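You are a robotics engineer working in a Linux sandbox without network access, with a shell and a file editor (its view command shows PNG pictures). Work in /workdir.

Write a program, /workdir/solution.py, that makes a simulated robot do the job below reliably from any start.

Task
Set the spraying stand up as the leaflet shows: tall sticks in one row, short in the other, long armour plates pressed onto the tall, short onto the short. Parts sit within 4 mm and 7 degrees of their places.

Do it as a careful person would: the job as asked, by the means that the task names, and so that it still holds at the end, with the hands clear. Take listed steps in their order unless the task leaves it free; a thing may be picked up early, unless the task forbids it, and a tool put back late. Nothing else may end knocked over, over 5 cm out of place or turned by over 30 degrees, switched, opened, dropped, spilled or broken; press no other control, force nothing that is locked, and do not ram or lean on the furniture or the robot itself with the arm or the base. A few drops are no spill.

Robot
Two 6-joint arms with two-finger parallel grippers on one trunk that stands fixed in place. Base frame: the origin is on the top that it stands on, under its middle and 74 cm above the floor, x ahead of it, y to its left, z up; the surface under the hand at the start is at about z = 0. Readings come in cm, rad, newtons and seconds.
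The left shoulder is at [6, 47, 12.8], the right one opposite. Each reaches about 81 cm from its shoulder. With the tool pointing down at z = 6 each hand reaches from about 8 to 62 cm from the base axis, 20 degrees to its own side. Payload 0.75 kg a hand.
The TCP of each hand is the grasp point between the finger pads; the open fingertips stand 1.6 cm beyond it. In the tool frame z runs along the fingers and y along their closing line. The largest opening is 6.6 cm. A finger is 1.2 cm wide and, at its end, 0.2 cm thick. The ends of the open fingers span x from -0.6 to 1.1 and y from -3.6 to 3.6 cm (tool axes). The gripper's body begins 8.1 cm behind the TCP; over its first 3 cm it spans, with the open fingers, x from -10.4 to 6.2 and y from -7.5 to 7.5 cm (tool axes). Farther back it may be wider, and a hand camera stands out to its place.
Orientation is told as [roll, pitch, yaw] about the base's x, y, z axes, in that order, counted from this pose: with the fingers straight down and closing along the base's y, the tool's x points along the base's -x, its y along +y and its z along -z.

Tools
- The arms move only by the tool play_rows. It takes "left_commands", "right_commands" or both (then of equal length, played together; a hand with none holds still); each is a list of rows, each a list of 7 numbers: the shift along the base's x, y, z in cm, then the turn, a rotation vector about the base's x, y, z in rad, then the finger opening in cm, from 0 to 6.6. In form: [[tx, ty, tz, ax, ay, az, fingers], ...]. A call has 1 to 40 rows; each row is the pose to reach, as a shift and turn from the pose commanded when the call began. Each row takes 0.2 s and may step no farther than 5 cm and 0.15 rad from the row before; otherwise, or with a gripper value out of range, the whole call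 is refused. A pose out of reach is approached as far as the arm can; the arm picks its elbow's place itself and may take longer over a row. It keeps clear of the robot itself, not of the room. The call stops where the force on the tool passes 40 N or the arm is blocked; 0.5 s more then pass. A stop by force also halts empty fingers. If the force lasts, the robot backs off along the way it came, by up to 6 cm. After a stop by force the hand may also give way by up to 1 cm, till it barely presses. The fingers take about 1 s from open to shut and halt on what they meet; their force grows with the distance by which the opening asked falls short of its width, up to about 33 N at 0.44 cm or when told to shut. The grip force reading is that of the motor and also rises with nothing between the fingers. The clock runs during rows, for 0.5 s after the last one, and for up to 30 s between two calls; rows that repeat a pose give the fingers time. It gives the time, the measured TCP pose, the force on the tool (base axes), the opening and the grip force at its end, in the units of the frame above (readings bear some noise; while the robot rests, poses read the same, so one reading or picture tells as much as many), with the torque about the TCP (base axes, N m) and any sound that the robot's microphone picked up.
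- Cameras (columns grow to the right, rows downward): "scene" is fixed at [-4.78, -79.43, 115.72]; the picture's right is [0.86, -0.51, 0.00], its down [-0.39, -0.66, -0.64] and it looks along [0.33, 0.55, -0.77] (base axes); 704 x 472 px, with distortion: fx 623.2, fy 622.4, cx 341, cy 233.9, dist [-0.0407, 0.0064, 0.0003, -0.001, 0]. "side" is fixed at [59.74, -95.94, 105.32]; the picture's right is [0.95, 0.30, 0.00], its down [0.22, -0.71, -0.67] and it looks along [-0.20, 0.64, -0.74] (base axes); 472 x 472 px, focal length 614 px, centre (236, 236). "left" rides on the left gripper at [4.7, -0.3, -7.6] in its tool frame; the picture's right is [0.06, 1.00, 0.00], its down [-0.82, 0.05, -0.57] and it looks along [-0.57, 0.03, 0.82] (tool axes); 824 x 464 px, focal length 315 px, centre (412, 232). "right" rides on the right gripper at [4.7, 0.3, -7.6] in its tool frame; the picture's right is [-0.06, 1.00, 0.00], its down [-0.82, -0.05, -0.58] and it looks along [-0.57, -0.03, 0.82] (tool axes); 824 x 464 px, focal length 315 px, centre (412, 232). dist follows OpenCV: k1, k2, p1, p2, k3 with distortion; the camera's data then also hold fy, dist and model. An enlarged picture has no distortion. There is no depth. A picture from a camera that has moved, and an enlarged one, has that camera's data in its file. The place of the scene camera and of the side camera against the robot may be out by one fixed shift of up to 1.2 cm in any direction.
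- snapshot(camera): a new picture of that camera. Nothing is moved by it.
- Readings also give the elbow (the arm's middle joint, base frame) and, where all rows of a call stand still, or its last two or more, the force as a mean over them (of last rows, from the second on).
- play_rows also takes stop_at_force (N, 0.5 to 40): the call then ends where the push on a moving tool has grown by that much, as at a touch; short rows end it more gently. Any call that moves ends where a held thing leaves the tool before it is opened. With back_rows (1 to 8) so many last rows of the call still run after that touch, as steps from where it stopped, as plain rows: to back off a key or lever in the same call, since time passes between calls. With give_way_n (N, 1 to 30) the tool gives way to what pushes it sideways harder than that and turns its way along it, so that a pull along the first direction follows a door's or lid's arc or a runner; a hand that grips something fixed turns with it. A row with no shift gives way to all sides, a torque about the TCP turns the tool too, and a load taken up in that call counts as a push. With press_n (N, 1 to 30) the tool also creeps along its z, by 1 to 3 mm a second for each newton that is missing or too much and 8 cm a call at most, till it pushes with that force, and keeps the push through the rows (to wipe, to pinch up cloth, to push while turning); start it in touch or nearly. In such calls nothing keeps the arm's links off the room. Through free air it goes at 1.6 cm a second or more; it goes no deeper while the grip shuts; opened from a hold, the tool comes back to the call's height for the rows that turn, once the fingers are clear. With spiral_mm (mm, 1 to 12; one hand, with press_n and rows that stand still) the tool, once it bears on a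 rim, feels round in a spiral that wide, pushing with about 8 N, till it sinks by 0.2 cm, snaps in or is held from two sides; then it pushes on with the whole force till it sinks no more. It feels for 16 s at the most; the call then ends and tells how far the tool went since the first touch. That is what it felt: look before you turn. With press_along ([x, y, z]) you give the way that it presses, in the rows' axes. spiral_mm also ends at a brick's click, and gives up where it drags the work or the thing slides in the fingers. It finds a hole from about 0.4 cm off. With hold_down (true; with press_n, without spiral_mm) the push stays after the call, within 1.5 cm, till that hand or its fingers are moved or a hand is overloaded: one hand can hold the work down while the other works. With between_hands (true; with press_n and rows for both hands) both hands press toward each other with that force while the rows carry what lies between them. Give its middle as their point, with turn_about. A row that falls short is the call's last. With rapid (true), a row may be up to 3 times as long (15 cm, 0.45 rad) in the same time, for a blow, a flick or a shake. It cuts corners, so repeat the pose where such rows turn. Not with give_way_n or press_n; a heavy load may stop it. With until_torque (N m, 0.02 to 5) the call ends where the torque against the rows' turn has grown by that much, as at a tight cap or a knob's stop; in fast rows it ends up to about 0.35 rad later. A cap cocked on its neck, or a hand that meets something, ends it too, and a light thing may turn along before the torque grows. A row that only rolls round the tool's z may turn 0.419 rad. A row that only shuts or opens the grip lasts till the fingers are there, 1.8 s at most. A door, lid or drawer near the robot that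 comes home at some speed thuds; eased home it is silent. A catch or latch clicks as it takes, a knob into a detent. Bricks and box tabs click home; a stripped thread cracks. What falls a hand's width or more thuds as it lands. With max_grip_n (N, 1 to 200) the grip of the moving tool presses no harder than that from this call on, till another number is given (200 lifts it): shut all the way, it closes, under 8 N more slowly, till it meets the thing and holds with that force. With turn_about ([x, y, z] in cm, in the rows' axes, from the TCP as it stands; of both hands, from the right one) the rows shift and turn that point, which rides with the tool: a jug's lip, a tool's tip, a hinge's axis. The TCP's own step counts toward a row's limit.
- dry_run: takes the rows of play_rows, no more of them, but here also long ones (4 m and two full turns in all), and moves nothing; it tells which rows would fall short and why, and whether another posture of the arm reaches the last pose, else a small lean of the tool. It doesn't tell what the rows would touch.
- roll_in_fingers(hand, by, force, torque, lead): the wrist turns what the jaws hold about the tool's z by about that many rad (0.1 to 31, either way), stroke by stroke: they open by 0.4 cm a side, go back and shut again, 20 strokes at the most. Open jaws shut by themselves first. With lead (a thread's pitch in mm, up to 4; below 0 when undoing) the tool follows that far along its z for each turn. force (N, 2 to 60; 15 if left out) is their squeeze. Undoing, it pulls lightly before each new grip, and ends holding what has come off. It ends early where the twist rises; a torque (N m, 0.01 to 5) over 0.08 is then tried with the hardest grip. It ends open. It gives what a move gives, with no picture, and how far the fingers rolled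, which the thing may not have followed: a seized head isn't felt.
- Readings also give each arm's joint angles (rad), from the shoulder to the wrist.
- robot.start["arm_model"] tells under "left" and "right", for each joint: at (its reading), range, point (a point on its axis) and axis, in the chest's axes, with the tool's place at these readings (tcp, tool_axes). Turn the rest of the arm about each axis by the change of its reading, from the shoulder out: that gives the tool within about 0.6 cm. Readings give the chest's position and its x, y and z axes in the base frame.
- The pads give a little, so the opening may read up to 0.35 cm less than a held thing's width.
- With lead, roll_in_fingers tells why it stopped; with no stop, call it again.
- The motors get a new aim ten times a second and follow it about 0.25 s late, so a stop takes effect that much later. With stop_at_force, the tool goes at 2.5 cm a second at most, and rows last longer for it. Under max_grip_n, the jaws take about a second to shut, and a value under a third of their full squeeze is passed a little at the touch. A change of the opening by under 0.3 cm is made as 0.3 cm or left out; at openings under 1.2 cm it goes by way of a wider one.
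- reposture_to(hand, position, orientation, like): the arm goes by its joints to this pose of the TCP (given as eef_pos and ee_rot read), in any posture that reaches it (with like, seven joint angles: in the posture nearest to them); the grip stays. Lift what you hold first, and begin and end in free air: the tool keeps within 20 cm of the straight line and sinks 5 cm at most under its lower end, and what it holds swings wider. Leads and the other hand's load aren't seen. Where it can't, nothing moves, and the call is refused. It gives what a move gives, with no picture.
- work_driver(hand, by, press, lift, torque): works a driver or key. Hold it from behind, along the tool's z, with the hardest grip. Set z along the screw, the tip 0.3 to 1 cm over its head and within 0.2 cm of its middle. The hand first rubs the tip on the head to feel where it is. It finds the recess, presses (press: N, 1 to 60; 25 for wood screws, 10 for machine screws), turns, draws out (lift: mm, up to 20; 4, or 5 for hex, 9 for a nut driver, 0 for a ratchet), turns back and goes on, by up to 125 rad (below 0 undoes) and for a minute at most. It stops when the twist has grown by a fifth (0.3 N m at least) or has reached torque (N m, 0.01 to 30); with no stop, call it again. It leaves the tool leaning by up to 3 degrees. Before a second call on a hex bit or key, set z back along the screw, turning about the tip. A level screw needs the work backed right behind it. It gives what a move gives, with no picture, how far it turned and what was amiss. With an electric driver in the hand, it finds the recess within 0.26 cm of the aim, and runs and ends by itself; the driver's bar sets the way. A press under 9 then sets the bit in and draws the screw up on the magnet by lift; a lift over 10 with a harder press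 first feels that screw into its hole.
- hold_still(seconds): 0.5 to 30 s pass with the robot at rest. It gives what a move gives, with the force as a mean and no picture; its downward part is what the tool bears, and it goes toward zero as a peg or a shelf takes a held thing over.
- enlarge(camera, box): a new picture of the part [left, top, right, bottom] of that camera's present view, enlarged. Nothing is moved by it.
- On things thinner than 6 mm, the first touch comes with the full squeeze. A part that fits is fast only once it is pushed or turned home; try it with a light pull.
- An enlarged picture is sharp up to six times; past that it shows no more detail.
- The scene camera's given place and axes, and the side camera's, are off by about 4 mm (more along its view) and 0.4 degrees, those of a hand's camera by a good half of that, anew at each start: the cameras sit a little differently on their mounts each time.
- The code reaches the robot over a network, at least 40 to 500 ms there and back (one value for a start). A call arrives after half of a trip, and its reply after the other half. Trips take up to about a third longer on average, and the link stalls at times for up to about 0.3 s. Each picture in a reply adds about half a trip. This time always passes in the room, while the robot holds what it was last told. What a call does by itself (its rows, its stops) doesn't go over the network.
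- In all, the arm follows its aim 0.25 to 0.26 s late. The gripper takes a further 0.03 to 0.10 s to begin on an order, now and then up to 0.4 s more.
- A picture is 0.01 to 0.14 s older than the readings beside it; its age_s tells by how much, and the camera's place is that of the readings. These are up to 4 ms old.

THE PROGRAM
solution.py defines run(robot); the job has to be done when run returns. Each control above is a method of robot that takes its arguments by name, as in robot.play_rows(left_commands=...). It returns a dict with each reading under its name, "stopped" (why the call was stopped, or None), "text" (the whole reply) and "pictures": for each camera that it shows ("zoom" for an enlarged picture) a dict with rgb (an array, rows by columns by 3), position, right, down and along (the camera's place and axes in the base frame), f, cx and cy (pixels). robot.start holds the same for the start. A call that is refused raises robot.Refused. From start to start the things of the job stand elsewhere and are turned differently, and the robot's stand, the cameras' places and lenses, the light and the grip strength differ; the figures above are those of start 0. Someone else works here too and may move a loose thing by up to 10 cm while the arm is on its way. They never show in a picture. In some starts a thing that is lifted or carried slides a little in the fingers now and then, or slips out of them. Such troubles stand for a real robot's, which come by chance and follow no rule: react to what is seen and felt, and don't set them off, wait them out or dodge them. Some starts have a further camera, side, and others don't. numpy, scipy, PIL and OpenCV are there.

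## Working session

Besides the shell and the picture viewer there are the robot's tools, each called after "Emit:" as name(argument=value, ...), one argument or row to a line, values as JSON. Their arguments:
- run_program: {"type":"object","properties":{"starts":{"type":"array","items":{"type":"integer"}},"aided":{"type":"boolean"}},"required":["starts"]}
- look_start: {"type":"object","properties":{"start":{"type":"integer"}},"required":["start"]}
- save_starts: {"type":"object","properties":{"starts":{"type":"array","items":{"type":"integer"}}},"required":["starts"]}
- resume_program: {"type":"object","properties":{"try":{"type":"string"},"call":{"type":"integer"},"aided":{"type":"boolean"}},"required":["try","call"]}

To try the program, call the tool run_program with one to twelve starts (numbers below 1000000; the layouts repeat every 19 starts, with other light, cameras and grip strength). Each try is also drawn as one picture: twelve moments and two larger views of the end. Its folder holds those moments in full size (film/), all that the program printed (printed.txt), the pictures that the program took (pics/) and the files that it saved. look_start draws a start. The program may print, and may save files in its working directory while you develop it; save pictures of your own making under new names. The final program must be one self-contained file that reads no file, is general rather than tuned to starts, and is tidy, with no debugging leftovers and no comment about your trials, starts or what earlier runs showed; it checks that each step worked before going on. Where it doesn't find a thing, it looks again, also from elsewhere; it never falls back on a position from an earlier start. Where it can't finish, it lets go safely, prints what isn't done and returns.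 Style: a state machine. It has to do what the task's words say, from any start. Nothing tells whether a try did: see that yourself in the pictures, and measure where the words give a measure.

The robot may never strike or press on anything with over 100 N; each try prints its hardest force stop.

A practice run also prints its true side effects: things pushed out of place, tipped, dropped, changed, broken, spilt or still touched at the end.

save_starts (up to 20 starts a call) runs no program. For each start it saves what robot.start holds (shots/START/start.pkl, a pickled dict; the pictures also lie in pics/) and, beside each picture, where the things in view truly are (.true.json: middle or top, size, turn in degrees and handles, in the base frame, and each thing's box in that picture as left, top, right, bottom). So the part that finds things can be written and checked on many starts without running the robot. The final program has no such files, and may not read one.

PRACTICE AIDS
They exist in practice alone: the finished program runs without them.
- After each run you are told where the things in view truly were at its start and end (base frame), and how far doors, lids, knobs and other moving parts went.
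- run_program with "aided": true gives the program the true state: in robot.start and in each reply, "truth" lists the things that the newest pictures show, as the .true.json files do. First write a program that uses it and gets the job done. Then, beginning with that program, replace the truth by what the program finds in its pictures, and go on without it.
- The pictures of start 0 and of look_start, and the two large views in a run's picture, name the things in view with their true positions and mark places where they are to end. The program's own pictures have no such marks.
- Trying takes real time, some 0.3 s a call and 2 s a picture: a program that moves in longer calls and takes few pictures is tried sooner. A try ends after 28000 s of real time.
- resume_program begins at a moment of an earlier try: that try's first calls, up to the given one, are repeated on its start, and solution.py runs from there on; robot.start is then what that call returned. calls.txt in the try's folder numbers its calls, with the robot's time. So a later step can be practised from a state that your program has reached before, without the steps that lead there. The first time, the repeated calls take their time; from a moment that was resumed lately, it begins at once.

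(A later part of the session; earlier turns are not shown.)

```bash
cd /workdir; cat src/90_job.py
```

```text
# -------------------------------------------------------- the state machine

class State(enum.Enum):
    ORIENT = "calibrate the arms and find the fixtures"
    CHOOSE = "decide which part goes where next"
    SEARCH = "look for parts that are not accounted for"
    SHOVE = "push a lying stick to where the hand has room"
    APPROACH = "hover over the part and measure it"
    GRIP = "close the fingers on the part"
    CARRY = "bring the part over its place"
    ALIGN = "line the part up just above its place"
    INSERT = "put a stick into its hole"
    PRESS = "press a plate onto its stick"
    SET_DOWN = "lay a part on the mat"
    LAY_ASIDE = "get rid of a part that is held badly"
    RELEASE = "let go and draw back"
    CHECK = "see that the part is where it was put"
    THUMB = "press a stiff plate home with the shut fingers"
    TURN = "turn a mounted plate into line"
    INSPECT = "look over the whole stand"
    RECOVER = "get clear after a step went wrong"
    FINISH = "park the arms and report"


class Job:
    # Tool poses for the first looks, for the left arm: offset from the mat's middle, yaw and lean in degrees.
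    SURVEY = [((0, 37, 25), -90, -10), ((-8, 25, 22), 0, -15), ((-10, 20, 20), -180, -5),
              ((4, 17, 20), -70, 5), ((-6, 22, 17), -45, 20), ((6, 32, 20), 40, 0)]
    MAX_TROUBLES, MAX_SEARCHES, MAX_INSPECTIONS, MAX_STATES = 40, 14, 16, 1200
    MAX_FAILURES = 5
    MAX_TOUCH_UPS = {State.THUMB: 3, State.TURN: 12}
    MAX_SHOVES = 8
    SKEW_TOLERANCE = 3.5 * DEG

    def __init__(self, robot):
        self.robot = robot
        self.random = np.random.default_rng(0)
        self.balance = {name: white_balance(picture["rgb"]) for name, picture in robot.start["pictures"].items()}
        self.world = self.locator = self.arm = None
        self.leg = self.hold = self.place = self.goal = None
        self.twist, self.opening = np.eye(4), WIDE_OPEN
        self.troubles = self.searches = self.shoves = self.inspections = 0
        self.cleared, self.inspected, self.touch_ups = set(), set(), collections.Counter()

    def run(self):
        state = State.ORIENT
        for _ in range(self.MAX_STATES):
            state = self.step(state)
            if state is State.FINISH or self.troubles > self.MAX_TROUBLES:
                break
        if self.hold:
            self.step(State.LAY_ASIDE)
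        self.step(State.FINISH)

    def step(self, state):
        try:
            return getattr(self, state.name.lower())()
        except (Trouble, ValueError, self.robot.Refused) as trouble:
            print(f"Could not {state.value}: {trouble}")
            self.troubles += 1
            return State.FINISH if state is State.ORIENT else State.RECOVER

    # Looking and moving

    def look(self):
        name = self.arm.name
        picture = self.robot.snapshot(camera=name)["pictures"][name]
        if self.balance[name] is None:
            self.balance[name] = white_balance(picture["rgb"])
        view = View(picture, next(cast for cast in (self.balance[name], *self.balance.values()) if cast is not None))
        view.marks = self.locator.locate(self.arm, view)
        return view

    def try_travel(self, T, opening=None):
        """Takes the tool to the pose T, if there is a free way; empty fingers open so far."""
        arm = self.arm
        balls = self.hold.balls() if self.hold else hand_balls(max(arm.opening, opening))
        waypoints = Room(self.world, arm).path(arm.joints_for(T), balls)
        if waypoints is not None:
            arm.grip = arm.grip if self.hold else opening
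            arm.move(waypoints)
        return waypoints is not None

    def travel(self, T, opening=None):
        if not self.try_travel(T, opening):
            raise Trouble(f"there is no free way for the {self.arm.name} arm")

    def park(self):
        self.travel(pose(self.arm.kin.shoulder + (27, 0, 11), tool_rotation(0, 10 * DEG)), self.arm.grip)

    def use(self, arm):
        """Makes this arm the one at work; the other one waits at its own side."""
        if self.arm not in (None, arm):
            self.park()
        self.arm = arm

    def look_at(self, points, weights):
        vantage = find_vantage(self.world, points, weights, self.arm, self.random)
        if vantage is None:
            raise Trouble("no arm can get a view")
        self.use(vantage[0])
        self.travel(vantage[1], WIDE_OPEN)
        return self.look()

    def seek_mat(self):
        """Seeks the mat with the fixed cameras and, failing that, with those on the hands and in new pictures."""
        pictures = dict(self.robot.start["pictures"])
        for cameras in 2 * [("scene", "side"), ("left", "right")]:
            names = [name for name in cameras if self.balance.get(name) is not None]
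            mat = find_mat([View(pictures[name], self.balance[name]) for name in names]) if names else None
            if mat is not None:
                return mat
            pictures.update({name: self.robot.snapshot(camera=name)["pictures"][name] for name in names})
        raise Trouble("the mat does not show")

    def survey(self, arm, jitter):
        self.use(arm)
        views = []
        for shift, yaw, lean in self.SURVEY:
            position = self.world.mat[:3, 3] + np.multiply(shift, (1, arm.side, 1))
            position[:2] += self.random.uniform(-jitter, jitter, 2)
            self.travel(pose(position, tool_rotation(yaw * arm.side * DEG, lean * DEG)), WIDE_OPEN)
            views.append(self.look())
        return [view for view in views if view.marks]

    def find_fixtures(self, views):
        """Seeks the stand, the racks and the leaflet in these views; tells whether stand and racks are known now."""
        world = self.world
        if not self.locator.stand_known:
            stand = find_stand(views, world.mat)
            if stand is None:
                return False
            world.calibration.x[:3], self.locator.stand_known = stand, True
        for kind in (TALL_STICK, SHORT_STICK):
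            rack = None if kind in world.racks else find_rack(views, world.mat, kind)
            if rack is not None:
                world.add_rack(kind, rack, views)
        world.leaflet = find_leaflet(views, world.mat)
        return len(world.racks) == 2

    def measure_hold(self, strict=True):
        """Looks how the part sits in the fingers; unless strict, it is enough that they feel it."""
        view = self.look()
        if self.hold.lost or (not self.hold.measure(view, self.world) and strict):
            raise Trouble(f"the {self.hold.kind.name} does not show in the fingers")
        return view

    def place_pose(self):
        """The pose in which the held part is to be let go."""
        return (self.world.seat(*self.place.mount) if self.place.mount else self.place.T) @ self.twist

    def over_place(self, height):
        """The point so far above where the held part's foot is to end."""
        return apply(self.place_pose(), (height - self.hold.kind.half[2]) * EZ)

    def miss(self):
        """How far the held part's foot is beside its place, and how far above it."""
        gap = apply(self.arm.tool, self.hold.foot) - self.over_place(0)
        return np.linalg.norm(gap[:2]), gap[2]

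    def check_on_pin(self):
        """Looks whether the held plate sits squarely on its stick."""
        hold = self.hold
        self.world.scan(self.measure_hold())
        if self.miss()[1] < -0.4:
            self.world.strike_off((hold.kind.stick, self.place.mount[1]))
        if not self.world.is_ready(hold.kind, self.place):
            raise Trouble(f"the {hold.kind.name} finds no stick under it")
        if not is_near(self.arm.tool @ hold.T, self.place_pose(), 0.5, 10 * DEG):
            raise Trouble(f"the {hold.kind.name} does not go onto its pin")

    def bring_over(self, place):
        """Carries the held part over this place, if that is ready for it and in reach."""
        hold, room = self.hold, Room(self.world, self.arm)
        grasps = Grasps([(inv(hold.T), hold.width, 0.0, hold.firm)])
        reach = Reach([room], hold.kind, place, grasps, (0,) if place.mount or place.in_hole else hold.kind.SETTLING)
        reach.check(0, 0)
        if np.isinf(reach.best[0, 0]) or not self.world.is_ready(hold.kind, place):
            return False
        chosen, self.opening = reach.choices[0, 0]
        self.place, self.twist = place, inv(place.T) @ chosen
        return self.try_travel(shifted(chosen @ inv(hold.T), LIFT * EZ))

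    def reach_mounted(self, T):
        """Hovers over the mounted plate in question as if it had the pose T; returns the leg that grips it so."""
        part = self.world.mounted[self.place.mount]
        self.inspected.clear()
        self.leg = leg = find_handle(self.world, part, Place(T, in_hole=True))
        if leg is None:
            raise Trouble(f"the {part.kind.name} is out of reach")
        self.use(leg.arm)
        self.travel(backed(T @ leg.grasp, BACK_OFF), leg.opening)
        self.look()
        return leg

    # Choosing

    def blocked_later(self):
        """A leg that moves a plate from where the growing rows would wall it in, or None."""
        world, later = self.world, copy.copy(self.world)
        stand = Solids([(world.calibration.stand, (*STAND_HALF, STAND_TOP))])
        for part in world.loose:
            kind, earlier = part.kind, list(STEPS)[:list(STEPS).index(part.kind)]
            pending = {place.mount: Part(other, place.T) for other in earlier for place in world.open_places(other)}
            if isinstance(kind, Stick) or not pending or part in self.cleared or stand.distance(part.centre) > 5.9:
                continue
            later.loose = [other for other in world.loose if other.kind not in earlier]
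            later.mounted = {**world.mounted, **pending}
            now, then = (Planner(state, kind, [part]).route(state.resting_places(kind), direct=True)
                         for state in (world, later))
            if now and (then is None or then.cost > now.cost + 1.5) and part.failures < 3:
                return Planner(world, kind, [part]).route(world.resting_places(kind, upright=True)) or now
            self.cleared.add(part)
        return None

    def next_leg(self, kind):
        """The next leg towards the place that is begun or, else, the one that is hardest to fill."""
        world = self.world
        parts = [part for part in world.loose if part.kind is kind and part.failures < self.MAX_FAILURES]
        planner = Planner(world, kind, parts)
        places = [place for place in world.open_places(kind) if world.is_free(kind, place.T)]
        for choice in ([place for place in places if place.mount == self.goal], places):
            routes = [(leg, place) for place in choice for leg in [planner.route([place])] if leg]
            if routes:
                leg, place = max(routes, key=lambda route: route[0].cost)
                self.goal = place.mount
                return leg
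        for part in world.loose:
            if not all(world.is_free(kind, place.T, only=part) for place in world.open_places(kind)):
                return Planner(world, part.kind, [part]).route(world.resting_places(part.kind))
        return None

    def stuck_stick(self):
        """A lying stick that can be pushed along, or None."""
        return next((part for part in self.world.loose if isinstance(part.kind, Stick) and not part.upright
                     and find_shove(self.world, part)), None)

    def touch_up(self):
        """The state that sets right a mounted plate which is not home or not in line, or None."""
        for mount, part in self.world.mounted.items():
            needs = {State.THUMB: not part.home, State.TURN: abs(self.world.skew(mount)) > self.SKEW_TOLERANCE}
            for state, most in self.MAX_TOUCH_UPS.items():
                if isinstance(part.kind, Plate) and needs[state] and self.touch_ups[part, state] < most:
                    self.touch_ups[part, state] += 1
                    self.place = Place(self.world.seat(*mount), mount=mount)
                    return state
        return None

    # States

    def orient(self):
        mat = self.seek_mat()
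        calibration = Calibration(("left", "right"), np.r_[mat[:2, 3], 0])
        arms = [Arm(self.robot, name, calibration) for name in ("left", "right")]
        self.world, self.locator, self.arm = World(calibration, mat, arms), Locator(calibration, mat, arms), arms[1]
        views = {arm: [] for arm in arms}
        for turn, arm in enumerate(3 * arms):
            views[arm] = views[arm][-3:] + self.survey(arm, 3.0 * (turn > 1))
            seen = sum(views.values(), [])
            if min(map(len, views.values())) >= 3 and self.find_fixtures(seen):
                self.world.suspect()
                for view in seen:
                    self.world.scan(view)
                return State.CHOOSE
        raise Trouble("the stand or a rack of sticks does not show")

    def choose(self):
        world, self.leg = self.world, None
        kind = next((kind for kind in STEPS if world.open_places(kind)), None)
        state = self.touch_up()
        if state or kind is None:
            return state or State.INSPECT
        if any(world.missing(kind) > 0 for kind in STEPS) and self.searches < self.MAX_SEARCHES:
            return State.SEARCH
        self.leg = self.blocked_later() or self.next_leg(kind)
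        if self.leg:
            return State.APPROACH
        if self.shoves < self.MAX_SHOVES and self.stuck_stick():
            return State.SHOVE
        self.searches, self.troubles = 0, self.troubles + 5
        world.loose = [part for part in world.loose if part.kind.colour != kind.colour]
        world.suspect()
        raise Trouble(f"no {kind.name} is in sight and in reach")

    def search(self):
        world = self.world
        self.searches += 1
        doubtful = [part.centre + 0.7 * EZ for part in world.loose if isinstance(part.kind, Plate)
                    and part.best_scale < (17 if world.missing(part.kind) < 0 else 12)]
        world.scan(self.look_at(np.vstack([world.cells, *doubtful]), np.r_[world.unseen + 1e-6, [3.0] * len(doubtful)]))
        if all(world.missing(kind) <= 0 for kind in STEPS):
            self.searches = 0
        return State.CHOOSE

    def shove(self):
        world, part = self.world, self.stuck_stick()
        self.shoves += 1
        self.inspected.clear()
        arm, start, end = find_shove(world, part)
        self.use(arm)
        self.travel(backed(start, BACK_OFF), 0.0)
        before = part.T
        if not world.study(part, self.look()):
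            world.forget(part)
            raise Trouble(f"the {part.kind.name} does not show where it was")
        if is_near(before, part.T, 0.4, 5 * DEG):
            if arm.settle(start, TIPS) > 0.7:
                raise Trouble(f"the fingers do not get down behind the {part.kind.name}")
            self.searches = 0
            world.forget(part)
            arm.glide(end, speed=1.0)
            arm.glide(backed(arm.tool, BACK_OFF))
            world.scan(self.look())
        return State.CHOOSE

    def approach(self):
        leg, world = self.leg, self.world
        part, kind = leg.part, leg.part.kind
        part.failures += 0.4
        self.inspected.clear()
        self.use(leg.arm)
        for _ in range(3):
            hover = backed(part.T @ leg.grasp, BACK_OFF)
            self.travel(hover, leg.opening)
            view = self.look()
            if not world.study(part, view):
                world.forget(part)
                raise Trouble(f"the {kind.name} does not show where it was")
            world.scan(view)
            leg.opening = Room(world, self.arm, part).opening_for(part.T @ leg.grasp, leg.width)
            if part not in world.loose or part.kind is not kind or leg.opening is None:
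                break
            if is_near(hover, backed(part.T @ leg.grasp, BACK_OFF), 1.0, 8 * DEG):
                return State.GRIP
        return State.CHOOSE

    def grip(self):
        leg, arm, part = self.leg, self.arm, self.leg.part
        part.failures += 0.6
        arm.grip, before = leg.opening, part.T
        arm.glide(backed(part.T @ leg.grasp, 2.2))
        if not self.world.study(part, self.look()) or not is_near(before, part.T, 0.6, 10 * DEG):
            raise Trouble(f"the {part.kind.name} is not where it was")
        if arm.settle(part.T @ leg.grasp, Hold.PADS[:3, 3]) > 0.5:
            raise Trouble(f"the fingers do not get down to the {part.kind.name}")
        hold = Hold(arm, part, leg.width)
        arm.set_grip(0)
        if not leg.width - 0.45 < arm.opening < leg.width + 0.6:
            raise Trouble(f"the fingers closed to {arm.opening} cm on a {part.kind.name}")
        self.hold, self.place, self.twist = hold, leg.place, np.eye(4)
        self.world.loose.remove(part)
        if isinstance(part.kind, Stick) and part.upright:
            arm.creep(hold.pinch, part.centre * [1, 1, 0] + (apply(arm.tool, hold.pinch)[2] + 1.2) * EZ, stride=0.65)
        for tool in Room(self.world, arm).way_up(hold, part.centre[2] + LIFT - apply(arm.tool, hold.T[:3, 3])[2]):
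            arm.glide(tool, speed=1.0)
        return State.CARRY

    def carry(self):
        hold, world, goal = self.hold, self.world, self.leg.place
        hold.attempts += 1
        if hold.attempts > 9:
            return State.LAY_ASIDE
        self.measure_hold(strict=False)
        places = [goal] + (world.open_places(hold.kind) if goal.mount else []) if hold.attempts <= 6 else []
        return State.ALIGN if any(map(self.bring_over, places + world.resting_places(hold.kind))) else State.LAY_ASIDE

    def align(self):
        hold, arm, place = self.hold, self.arm, self.place
        before = hold.T
        self.world.scan(self.measure_hold(strict=False))
        if not is_near(before, hold.T, 0.8, 8 * DEG) or not self.world.is_ready(hold.kind, place):
            return State.CARRY
        if not (place.mount or place.in_hole):
            return State.SET_DOWN
        if np.linalg.norm(offset(self.place_pose(), arm.tool @ hold.T)[3:]) > 2 * DEG or self.miss()[0] > 0.5:
            arm.glide(shifted(self.place_pose() @ inv(hold.T), (LIFT - 0.3) * EZ), speed=1.0)
        stick = isinstance(hold.kind, Stick)
        arm.creep(hold.foot, self.over_place(0.4 + (Stick.PEG if stick else Stick.PIN)), stride=0.7)
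        for _ in range(3):
            self.measure_hold()
            if self.miss()[0] < 0.17:
                return State.INSERT if stick else State.PRESS
            arm.trim(hold.foot, self.over_place(0))
        raise Trouble(f"the {hold.kind.name} does not come over its place")

    def insert(self):
        """The stick is led all the way in; it is never let fall into its hole."""
        hold, arm = self.hold, self.arm
        self.world.calibration.loosen_stand()
        arm.creep(hold.foot, self.over_place(Stick.PEG - 0.8))
        self.measure_hold()
        aside, height = self.miss()
        if aside > 0.4 or height > Stick.PEG - 0.35:
            raise Trouble(f"the {hold.kind.name} misses its hole")
        arm.creep(hold.pinch, self.over_place(np.linalg.norm(hold.pinch - hold.foot) - 0.05))
        return State.RELEASE

    def press(self):
        hold, arm = self.hold, self.arm
        self.world.calibration.loosen_stand()
        arm.creep(hold.foot, self.over_place(0))
        if not hold.snapped:
            self.check_on_pin()
            for _ in arm.push(hold.foot, self.over_place(0.25)[2], (6, 9, 12, 15, 18, 20, 22, 24, 26)):
                if hold.snapped or not -0.45 < self.miss()[1] < 0.65:
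                    break
            arm.relax()
        if not hold.snapped:
            self.check_on_pin()
        hold.part.home = hold.snapped
        return State.RELEASE

    def set_down(self):
        self.arm.settle(shifted(self.place_pose() @ inv(self.hold.T), 0.08 * EZ), self.hold.T[:3, 3])
        return State.RELEASE

    def lay_aside(self):
        arm, hold = self.arm, self.hold
        tool = next((tool for tool in find_drops(self.world, hold) if self.try_travel(shifted(tool, LIFT * EZ))), None)
        self.look()
        if tool is None:
            below = [shifted(arm.tool, -depth * EZ) for depth in np.arange(0, 30, 0.2)]
            gaps = np.minimum(*Room(self.world, arm).gaps(arm.joints_for(below), hold.balls()))
            tool = below[np.argmin(gaps > 0.2)]
        arm.settle(tool, hold.T[:3, 3])
        arm.set_grip(arm.opening + 1.5)
        self.hold, self.searches = None, 0
        self.world.suspect(apply(arm.tool, hold.T[:3, 3]))
        arm.glide(backed(arm.tool, BACK_OFF))
        self.world.scan(self.look())
        return State.CHOOSE

    def release(self):
        arm, part, place = self.arm, self.hold.part, self.place
        self.hold = self.leg = None
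        part.T, part.sights, part.failures = place.T, [], 0
        if place.mount:
            self.world.mounted[place.mount] = part
        else:
            self.world.loose.append(part)
        arm.set_grip(self.opening)
        arm.glide(backed(arm.tool, BACK_OFF))
        return State.CHECK

    def check(self):
        view = self.look()
        if self.place.mount:
            self.world.verify(self.place.mount, view)
        self.world.scan(view)
        return State.CHOOSE

    def thumb(self):
        leg = self.reach_mounted(self.place.T)
        arm, part, seat, snaps = self.arm, leg.part, self.world.seat(*self.place.mount), self.arm.snaps
        arm.set_grip(0)
        tool, top = seat @ leg.grasp, apply(seat, part.kind.half * EZ)
        tip = min(finger_corners(0, 1, FINGER[:1])[::2], key=lambda corner: apply(tool, corner)[2])
        arm.glide(shifted(tool, top + 1.4 * EZ - apply(tool, tip)), speed=1.0)
        arm.trim(tip, top)
        arm.creep(tip, top + 0.6 * EZ)
        if np.linalg.norm((apply(arm.tool, tip) - top)[:2]) > 0.35:
            raise Trouble(f"the fingers do not come over the {part.kind.name}")
        try:
            for _ in arm.push(tip, top[2] + 0.2, range(8, 37, 4)):
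                if arm.snaps > snaps or apply(arm.tool, tip)[2] < top[2] - 0.6:
                    break
            arm.relax()
        finally:
            part.home = arm.snaps > snaps
        arm.glide(shifted(backed(arm.tool, BACK_OFF - 2), EZ))
        arm.set_grip(WIDE_OPEN)
        return State.CHECK

    def turn(self):
        """Fingers that shut on a plate's sides turn it, with its stick, into line with themselves."""
        mount = self.place.mount
        skew = self.world.skew(mount)
        twist = flat_pose(0, 0, skew - np.clip(skew, -20 * DEG, 20 * DEG))
        leg = self.reach_mounted(self.place.T @ twist)
        arm, aim = self.arm, self.world.seat(*mount) @ twist
        arm.glide(backed(aim @ leg.grasp, 2.2))
        if arm.settle(aim @ leg.grasp, Hold.PADS[:3, 3]) > 0.4:
            raise Trouble(f"the fingers do not get round the {leg.part.kind.name}")
        arm.set_grip(0)
        arm.set_grip(leg.opening)
        leg.part.T = aim
        arm.glide(backed(arm.tool, BACK_OFF))
        return State.CHECK

    def inspect(self):
        world = self.world
        waiting = [mount for mount in world.mounted if isinstance(mount[0], Plate) and mount not in self.inspected]
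        if not waiting or self.inspections >= self.MAX_INSPECTIONS:
            return State.FINISH
        self.inspections += 1
        tops = np.array([world.seat(*mount)[:3, 3] + 0.8 * EZ for mount in waiting])
        view = self.look_at(tops, np.ones(len(tops)))
        self.inspected.update(mount for mount in waiting if world.verify(mount, view))
        return State.CHOOSE

    def recover(self):
        arm, hold = self.arm, self.hold
        if hold and not hold.lost:
            aside, height = self.miss()
            if hold.snapped and self.place.mount and aside < 2 and height < 1:
                hold.part.home = True
                return State.RELEASE
            if aside < 2 and height < LIFT - 0.5:
                arm.creep(hold.foot, apply(arm.tool, hold.foot) + (LIFT - max(height, 0)) * EZ)
            return State.CARRY
        if hold:
            self.hold, self.searches = None, 0
            self.world.suspect(arm.tool[:3, 3])
        elif self.leg:
            self.world.failed_grasps.append((self.leg.arm, self.leg.part.T @ self.leg.grasp))
        arm.set_grip(max(arm.opening + 1.0, 3.0))
        if np.minimum(*Room(self.world, arm).gaps(arm.q, hand_balls(arm.opening))) < 1.5:
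            arm.glide(backed(arm.tool, 4.0))
        self.world.scan(self.look())
        return State.CHOOSE

    def finish(self):
        mounted = self.world.mounted if self.world else {}
        undone = [f"{kind.name} {hole % 4 + 1}" for kind, holes in STEPS.items() for hole in holes
                  if (kind, hole) not in mounted or (isinstance(kind, Plate) and not (
                      mounted[kind, hole].home and abs(self.world.skew((kind, hole))) < 7 * DEG))]
        print("Not done: " + ", ".join(undone) if undone else "The stand is set up.")
        if self.arm:
            self.park()
        return State.FINISH


def run(robot):
    Job(robot).run()
```

```bash
cd /workdir; cat src/70_plan.py
```

```text
# ----------------------------------------------------------------- planning

BACK_OFF, LIFT = 5.0, 3.2
MARGINS, MARGIN_COSTS = (0.75, 0.4, 0.25), (0.0, 0.5, 2.0)


def corridor(tools):
    """Round each grasp: the poses that the open hand passes, then those of the laden one."""
    return np.array([tools, backed(tools, BACK_OFF / 2), backed(tools, BACK_OFF),
                     shifted(tools, LIFT / 2 * EZ), shifted(tools, LIFT * EZ)])


class Room:
    """The free space round one arm."""

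    def __init__(self, world, arm, without=None):
        self.arm = arm
        grounds = world.grounds()
        table, (mat, half) = grounds[:2]
        self.floor = Solids([table, (mat, np.add(half, (0.25, 0.25, 0)))])
        self.things = Solids(grounds[2:] + world.fixtures() + world.part_boxes(without))
        self.parts, self.guards = Solids(world.part_boxes(without)), Solids(world.guards())

    def gaps(self, q, balls):
        """For each posture, how far these balls of the hand keep from the floor and from all else."""
        tools, joints = self.arm.bones(q)
        elbow, wrist = joints[..., 1:2, :], joints[..., 2:, :]
        centres, as_read = (balls[:, :3] @ T[..., :3, :3].swapaxes(-1, -2) + T[..., None, :3, 3]
                            for T in (tools, self.arm.kin.forward(q)))
        forearm = wrist + np.array([[0.2], [0.4], [0.6]]) * (elbow - wrist)
        jutting = (balls[:, 3] > 1) & (np.hypot(balls[:, 0], balls[:, 1]) > 4)
        own = np.linalg.norm(centres[..., jutting, None, :] - forearm[..., None, :, :], axis=-1).min(-1)
        own = np.minimum((own - balls[jutting, 3] - 2.5).min(-1),
                         (self.guards.distance(as_read) - balls[:, 3]).min(-1) + 0.7)
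        others = np.minimum((self.things.distance(centres) - balls[:, 3]).min(-1),
                            self.things.distance(forearm).min(-1) - 3.5)
        return (self.floor.distance(centres) - balls[:, 3]).min(-1), np.minimum(others, own)

    def strain(self, tools, widths):
        """What it costs the arm to take these grasps, as if nothing stood in the way; inf where it can't."""
        tilt = np.arccos(np.clip(-tools[..., 2, 2], -1, 1))
        use = tilt < 63 * DEG
        cost = np.full(use.shape, np.inf)
        if use.any():
            tips = np.vstack([finger_corners(0, side, FINGER[:1]) for side in (-1, 1)])
            spread = np.broadcast_to(widths, use.shape)[use, None, None] / 2 + MARGINS[1]
            tips = tips + spread * np.outer(np.repeat([-1, 1], 4), EY)
            tips = tips @ tools[use][:, :3, :3].swapaxes(1, 2) + tools[use][:, None, :3, 3]
            use[use] = self.floor.distance(tips).min(-1) > 0.06
        if use.any():
            q = self.arm.joints_for(corridor(tools[use])[::2])
            comfort = self.arm.kin.comfort(q).min(0)
            total = (1.5 * ramp(comfort, 0.35, 0.0) ** 2 + 0.15 * np.abs(q[0, :, 3]) + 0.1 * np.abs(q[0, :, 5])
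                     + 2.5 * ramp(tilt[use], 22 * DEG, 63 * DEG) ** 2)
            cost[use] = np.where(comfort > 0.03, total, np.inf)
        return cost

    def crowding(self, tools, width):
        """What the things near the hand add to the cost of these grasps, and how far to open for each."""
        def gap(q, opening):
            floor, others = self.gaps(q, hand_balls(opening))
            return np.minimum(np.where(floor > 0.03, 8 * floor, -1), others).min(0)

        q = self.arm.joints_for(corridor(tools))
        openings = np.minimum(width + 2 * np.array(MARGINS), WIDE_OPEN)
        gaps = np.minimum([gap(q[:3], opening) for opening in openings], gap(q[3:], width))
        costs = 2.5 * ramp(gaps, 1.4, 0.2) ** 2 + 24 * ramp(gaps, 0.25, -0.35) + np.c_[list(MARGIN_COSTS)]
        costs[~(gaps > -0.35)] = np.inf
        return costs.min(0), openings[costs.argmin(0)]

    def obscurity(self, tools, point):
        """From 0 to 1, how nearly other parts hide this point from the hand's camera while both come down."""
        line = point + np.linspace(0.25, 0.9, 12)[:, None, None] * ((tools @ self.arm.eye)[:, :3, 3] - point)
        return ramp(self.parts.distance(np.vstack([line + lift * EZ for lift in (0.8, 2.0)])).min(0), 0.6, 0.1)

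    def opening_for(self, tool, width):
        """How far to open for this one grasp; None if it can't be taken."""
        if np.isfinite(self.strain(tool[None], width)[0]):
            costs, openings = self.crowding(tool[None], width)
            if np.isfinite(costs[0]):
                return openings[0]
        return None

    def way_up(self, hold, rise):
        """Tool poses that lift a held part so far: straight up or, from under an overhang, aside first."""
        tool, ways = self.arm.tool, [(EZ * rise,)]
        ways += [(EZ, np.r_[aside, 1.2], np.r_[aside, rise]) for length in (1.5, 3.0) for aside in length * compass(12)]

        def merit(way):
            corners = np.vstack([0.8 * EZ, way, way[-1] + LIFT * EZ])
            shifts = np.vstack([np.linspace(a, b, 8) for a, b in zip(corners, corners[1:])])
            q = self.arm.joints_for([shifted(tool, shift) for shift in shifts])
            gaps = np.nan_to_num(self.gaps(q, hold.balls())[1], nan=-9.0)
            return min(gaps.min(), 0.5) + 0.3 * min(gaps[-8:].min(), 1.0) - 0.08 * np.linalg.norm(way[-1][:2])

        return [shifted(tool, shift) for shift in max(ways, key=merit)]

    def _leeway(self, waypoints, balls):
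        """By how much a path keeps the distance that is asked of it, and its least distance."""
        pieces = [np.linspace(a, b, int(np.abs(b - a).max() / 0.03) + 2) for a, b in zip(waypoints, waypoints[1:])]
        q = np.vstack(pieces)
        floor, others = self.gaps(q, balls)
        gaps = np.minimum(floor, others)
        way = 8 * np.r_[0, np.cumsum(np.abs(np.diff(q, axis=0)).max(1))]
        asked = np.minimum(np.minimum(gaps[0] + way, gaps[-1] + way[-1] - way) - 0.25, 2.0)
        return (gaps - asked).min(), gaps.min() - min(gaps[0], gaps[-1], 0.8)

    def _detours(self, start, goal):
        """Joint waypoints between two postures: the plainest first, then some at random."""
        kin, random = self.arm.kin, np.random.default_rng(0)
        up = np.eye(6)[1] * kin.signs[1]
        lifts = sorted(itertools.product((0, 0.12, 0.25, 0.45), repeat=2), key=sum)
        drawn_in = kin.inverse(pose(kin.shoulder + (30, 0, 14), tool_rotation(0, 15 * DEG)))
        ends = [np.r_[q[0], drawn_in[1:5], q[5]] for q in (start, goal)]
        yield from ([start + a * up, goal + b * up] for a, b in lifts)
        yield from ([start + a * up, *ends, goal + b * up] for a, b in lifts)
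        for _ in range(300):
            shares = np.sort(random.uniform(-0.3, 1.3, (2, 6)).clip(0, 1), 0)
            vias = start + shares * (goal - start) + random.normal(0, 0.15, (2, 6)) + random.uniform(0, 0.4) * up
            if kin.comfort(vias).min() > 0.03:
                yield [start + random.uniform(0, 0.15) * up, *vias, goal + random.uniform(0, 0.15) * up]

    def path(self, goal, balls):
        """Joint waypoints from where the arm is to the posture goal, or None."""
        start, best = self.arm.q, (-np.inf, None)
        if self.arm.kin.comfort(goal) < 0:
            return None
        for count, detour in enumerate(self._detours(start, goal)):
            waypoints = [start, *detour, goal]
            leeway, least = self._leeway(waypoints, balls)
            if least > -0.3 and leeway > best[0]:
                best = leeway, [b for a, b in zip(waypoints, waypoints[1:]) if np.any(a != b)] or [goal]
            if best[0] >= -0.01 * max(count - 30, 0):
                break
        return best[1]


class Reach:
    """What it costs each arm to hold a part with each grasp in one place; crowding is added when asked for."""
    UNCHECKED = 0.1

    def __init__(self, rooms, kind, place, grasps, settling=(0,)):
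        self.rooms, self.place, self.grasps = rooms, place, grasps
        self.base = apply(place.T, kind.hull[:, 2].min() * EZ)
        poses, extras = [], []
        for roll in settling:
            tipped = place.T @ pose(rotation=rot(EX * roll))
            rise = (np.abs(tipped[2, :3]) - np.abs(place.T[2, :3])) @ kind.half
            poses += list(shifted(tipped, rise * EZ) @ kind.SYMMETRIES)
            extras += [0.8 * (roll != 0)] * len(kind.SYMMETRIES)
        self.poses = np.array(poses)
        self.tools = self.poses[:, None] @ grasps.tools
        self.costs = np.array([room.strain(self.tools, grasps.widths) for room in rooms]) + np.c_[extras]
        if place.in_hole or place.mount:
            self.costs[..., ~grasps.firm] = np.inf
        self.best = self.costs.min(1) + self.UNCHECKED
        self.choices = {}

    def shun(self, part, failed_grasps):
        """Makes a part dearer by its failures, and most of all the grasps like those that failed."""
        self.costs += 1.5 * part.failures
        for arm, tool in failed_grasps:
            cosines = (np.einsum("...ij,ij->...", self.tools[..., :3, :3], tool[:3, :3]) - 1) / 2
            index = [room.arm for room in self.rooms].index(arm)
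            near = ramp(np.linalg.norm(self.tools[..., :3, 3] - tool[:3, 3], axis=-1), 4.0, 2.0)
            self.costs[index] += 4 * near * ramp(np.arccos(cosines.clip(-1, 1)), 40 * DEG, 5 * DEG)
        self.best = self.costs.min(1) + self.UNCHECKED

    def check(self, arm, grasp):
        """Works out the true cost; tells whether it was known before."""
        if (arm, grasp) in self.choices:
            return True
        costs = self.costs[arm, :, grasp]
        order = np.argsort(costs)[:max(1, min(12, np.isfinite(costs).sum()))]
        self.best[arm, grasp], self.choices[arm, grasp] = np.inf, None
        if np.isfinite(costs[order[0]]):
            crowding, openings = self.rooms[arm].crowding(self.tools[order, grasp], self.grasps.widths[grasp])
            if self.place.in_hole or self.place.mount:
                crowding += 1.5 * self.rooms[arm].obscurity(self.tools[order, grasp], self.base)
            k = np.argmin(costs[order] + crowding)
            self.best[arm, grasp] = costs[order[k]] + crowding[k]
            self.choices[arm, grasp] = self.poses[order[k]], openings[k]
        return False


@dataclass
class Leg:
    """One transfer of a part: by which arm and grasp (the tool in the part's axes), and where to."""
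    cost: float
    arm: Arm
    part: Part
    grasp: np.ndarray
    width: float
    opening: float
    place: Place


class Planner:
    """Finds the cheapest way for parts of one kind to their places, by way of resting places if need be."""
    LEG_COST = 2.0

    def __init__(self, world, kind, parts):
        self.world, self.kind, self.arms = world, kind, world.arms
        self.rooms = [Room(world, arm) for arm in self.arms]
        self.sources = []
        for part in parts:
            rooms = [Room(world, arm, part) for arm in self.arms]
            self.sources.append(Reach(rooms, kind, Place(part.T, part=part), kind.grasps))
            self.sources[-1].shun(part, world.failed_grasps)
        self.stages = None

    def _stage(self):
        places = self.world.resting_places(self.kind)
        self.stages = [(Reach(self.rooms, self.kind, place, self.kind.grasps, self.kind.SETTLING),
                        Reach(self.rooms, self.kind, place, self.kind.grasps)) for place in places]

    def _cheapest(self, goals, stages):
        """The cheapest chain of (reach, arm, grasp) by the costs as they are known so far, and its cost."""
        takes, puts = self.sources + [take for _, take in stages], goals + [put for put, _ in stages]
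        take = np.array([reach.best for reach in takes]) + self.kind.grasps.costs + self.LEG_COST
        put = np.array([reach.best for reach in puts])
        to_go = np.r_[np.zeros(len(goals)), np.full(len(stages), np.inf)]
        for _ in range(4):
            held = put + to_go[:, None, None]
            totals = (take + held.min(0)).reshape(len(takes), -1)
            to_go[len(goals):] = totals[len(self.sources):].min(1)
        index = totals[:len(self.sources)].min(1).argmin()
        cost, chain = totals[index].min(), []
        while np.isfinite(cost):
            arm, grasp = np.unravel_index(totals[index].argmin(), put.shape[1:])
            target = held[:, arm, grasp].argmin()
            chain += [(takes[index], arm, grasp), (puts[target], arm, grasp)]
            if target < len(goals):
                break
            index = target - len(goals) + len(self.sources)
        return cost, chain

    def _settled(self, goals, stages):
        while True:
            cost, chain = self._cheapest(goals, stages)
            if all([reach.check(arm, grasp) for reach, arm, grasp in chain]):
                return cost, chain

    def route(self, places, direct=False):
        """The first leg of the cheapest way to any of these places, or None."""
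        if not self.sources or not places:
            return None
        goals = [Reach(self.rooms, self.kind, place, self.kind.grasps) for place in places]
        cost, chain = self._settled(goals, [])
        if cost > 2 * self.LEG_COST + 1 and not direct:
            if self.stages is None:
                self._stage()
            cost, chain = self._settled(goals, [stage for stage in self.stages
                                                if all(np.linalg.norm(stage[0].place.T[:2, 3] - place.T[:2, 3]) > 1
                                                       for place in places if place.mount)])
        if not chain:
            return None
        (source, arm, grasp), (target, _, _) = chain[:2]
        taken, opening = source.choices[arm, grasp]
        part, grasps = source.place.part, self.kind.grasps
        return Leg(cost, self.arms[arm], part, inv(part.T) @ taken @ grasps.tools[grasp],
                   grasps.widths[grasp], opening, target.place)


def find_handle(world, part, place):
    """A leg that takes hold of a part as if it were in this place, or None."""
    grasps = part.kind.grasps
    reach = Reach([Room(world, arm, part) for arm in world.arms], part.kind, place, grasps)
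    reach.shun(part, world.failed_grasps)
    while True:
        arm, grasp = np.unravel_index(np.argmin(reach.best + grasps.costs), reach.best.shape)
        if np.isinf(reach.best[arm, grasp]):
            return None
        if reach.check(arm, grasp):
            taken, opening = reach.choices[arm, grasp]
            return Leg(reach.best[arm, grasp], world.arms[arm], part, inv(place.T) @ taken @ grasps.tools[grasp],
                       grasps.widths[grasp], opening, place)


def strokes(world, part, heading, behind, length):
    """Ways for the shut fingers to start so far behind a part's middle and push it: cost, arm, first and last pose."""
    random, count = np.random.default_rng(0), 1500
    tilts = random.normal(0, 20 * DEG, (count, 3)) * [1, 1, 0]
    turns = rot(tilts) @ rot(np.outer(random.uniform(-np.pi, np.pi, count), EZ)) @ tool_rotation(0)
    asides, ups = random.uniform(-0.45, 0.45, count), random.uniform(-0.2, 0.45, count)
    tips = part.centre - behind * heading + np.outer(asides, np.cross(EZ, heading)) + np.outer(ups, EZ)
    starts = np.array([pose(tip - R @ TIPS, R) for tip, R in zip(tips, turns)])
    ends = shifted(starts, length * heading)
    passed = np.array([shifted(starts, way * heading) for way in np.linspace(0, length, 5)]
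                      + [backed(T, BACK_OFF * share) for T in (starts, ends) for share in (0.5, 1.0)])
    for arm in world.arms:
        q = arm.joints_for(passed)
        use = np.flatnonzero(arm.kin.comfort(q).min(0) > 0.05)
        if len(use):
            floor, others = Room(world, arm, part).gaps(q[:, use], hand_balls(0))
            gaps = np.minimum(np.where(floor > 0, 0.5 + 5 * floor, -1), others).min(0)
            costs = 3 * ramp(gaps, 1.2, -0.3) ** 2 + np.linalg.norm(tilts[use], axis=1) + 2 * ramp(ups[use], 0, 0.45)
            yield from ((cost, arm, starts[k], ends[k]) for cost, gap, k in zip(costs, gaps, use) if gap > -0.3)


def find_shove(world, part):
    """The stroke that best brings a lying stick to where it can be taken, or at least away from the stand; or None."""
    kind, axis, options = part.kind, unit(part.T[:3, 2] * [1, 1, 0]), []
    things = Solids(world.grounds()[2:] + world.part_boxes(part))
    from_stand = part.centre - world.calibration.stand[:3, 3]
    pushes = [(axis, kind.half[2], 7.0), (axis, kind.half[2], 3.5), (np.cross(EZ, axis), kind.RADIUS, 1.1)]
    for (line, half, length), way in itertools.product(pushes, (-1, 1)):
        heading = way * line
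        swept = apply(part.T, kind.balls[:, :3]) + np.linspace(0, length, 8)[:, None, None] * heading
        if things.distance(swept).min() < 0.1:
            continue
        within_reach = find_handle(world, part, Place(shifted(part.T, length * heading))) is not None
        gain = np.linalg.norm(from_stand + length * heading) - np.linalg.norm(from_stand)
        if within_reach or (gain > 0 and line is axis):
            options += [((not within_reach) * (4 - 0.4 * gain) + cost, stroke)
                        for cost, *stroke in strokes(world, part, heading, half + 0.9, length + 0.55)]
    return min(options, key=lambda option: option[0])[1] if options else None


def find_drops(world, hold):
    """Tool poses, the best first, that bring a part down on a free spot of the mat, however it is held."""
    turns = np.array([pose(rotation=tool_rotation(yaw * DEG, lean * DEG))
                      for yaw in range(0, 360, 30) for lean in range(-50, 51, 10)])
    balls = hold.balls()
    lowest = (turns[:, 2, :3] @ balls[:, :3].T - balls[:, 3]).min(1)
    middles = turns[:, :3, :3] @ hold.T[:3, 3]
    room, drops = Room(world, hold.arm), []
    for spot in world.free_spots(hold.kind):
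        tools = shifted(turns, np.c_[spot[:2] - middles[:, :2], MAT_TOP + 0.15 - lowest])
        costs = room.strain(tools, hold.width) + 3 * (middles[:, 2] - lowest)
        usable = np.flatnonzero(np.isfinite(costs))
        if len(usable):
            costs[usable] += room.crowding(tools[usable], hold.width)[0]
            drops += [(costs[k], tools[k]) for k in np.argsort(costs)[:3] if np.isfinite(costs[k])]
    return [tool for _, tool in sorted(drops, key=lambda drop: drop[0])]


def find_vantage(world, points, weights, at_work, random):
    """The arm and the tool pose from which most of these weighted points show, or None."""
    count, solids, best = 400, world.solids(), (0.0, None)
    targets = points[random.choice(len(points), count, p=weights / weights.sum())]
    tools = np.array([pose(target, tool_rotation(random.uniform(-np.pi, np.pi), random.uniform(-15, 40) * DEG))
                      for target in targets])
    for arm in world.arms:
        camera = arm.camera_in_tool()
        aims = apply(camera, np.outer(random.uniform(16, 25, count), unit((0, -0.3, 1))))
        poses = shifted(tools, -np.einsum("nij,nj->ni", tools[:, :3, :3], aims))
        q = arm.joints_for(poses)
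        use = arm.kin.comfort(q) > 0.1
        poses, q, cameras = poses[use], q[use], poses[use] @ camera
        x, y, z = np.moveaxis((points - cameras[:, None, :3, 3]) @ cameras[:, :3, :3], -1, 0)
        clear_of_fingers = (y < -0.15 * z) | (np.abs(x) < 0.28 * z)
        worth = weights * (np.abs(x) < 1.15 * z) * (np.abs(y) < 0.65 * z) * clear_of_fingers
        worth *= ramp(z, 55, 20) * steepness(cameras[:, None, :3, 3], points) ** 2
        worth *= (1 + 0.3 * (arm is at_work)) / (1 + 0.08 * np.abs(q - arm.q).max(-1, keepdims=True))
        ranking = np.argsort(-worth.sum(1))[:40]
        if len(ranking):
            roomy = np.minimum(*Room(world, arm).gaps(q[ranking], hand_balls(WIDE_OPEN))) > 1.8
            for k in ranking[roomy][:12]:
                eye = cameras[k, :3, 3]
                score = np.sum(worth[k] * (solids.hit(eye, points - eye) > 0.95))
                best = max(best, (score, (arm, poses[k])), key=lambda entry: entry[0])
    return best[1]
```

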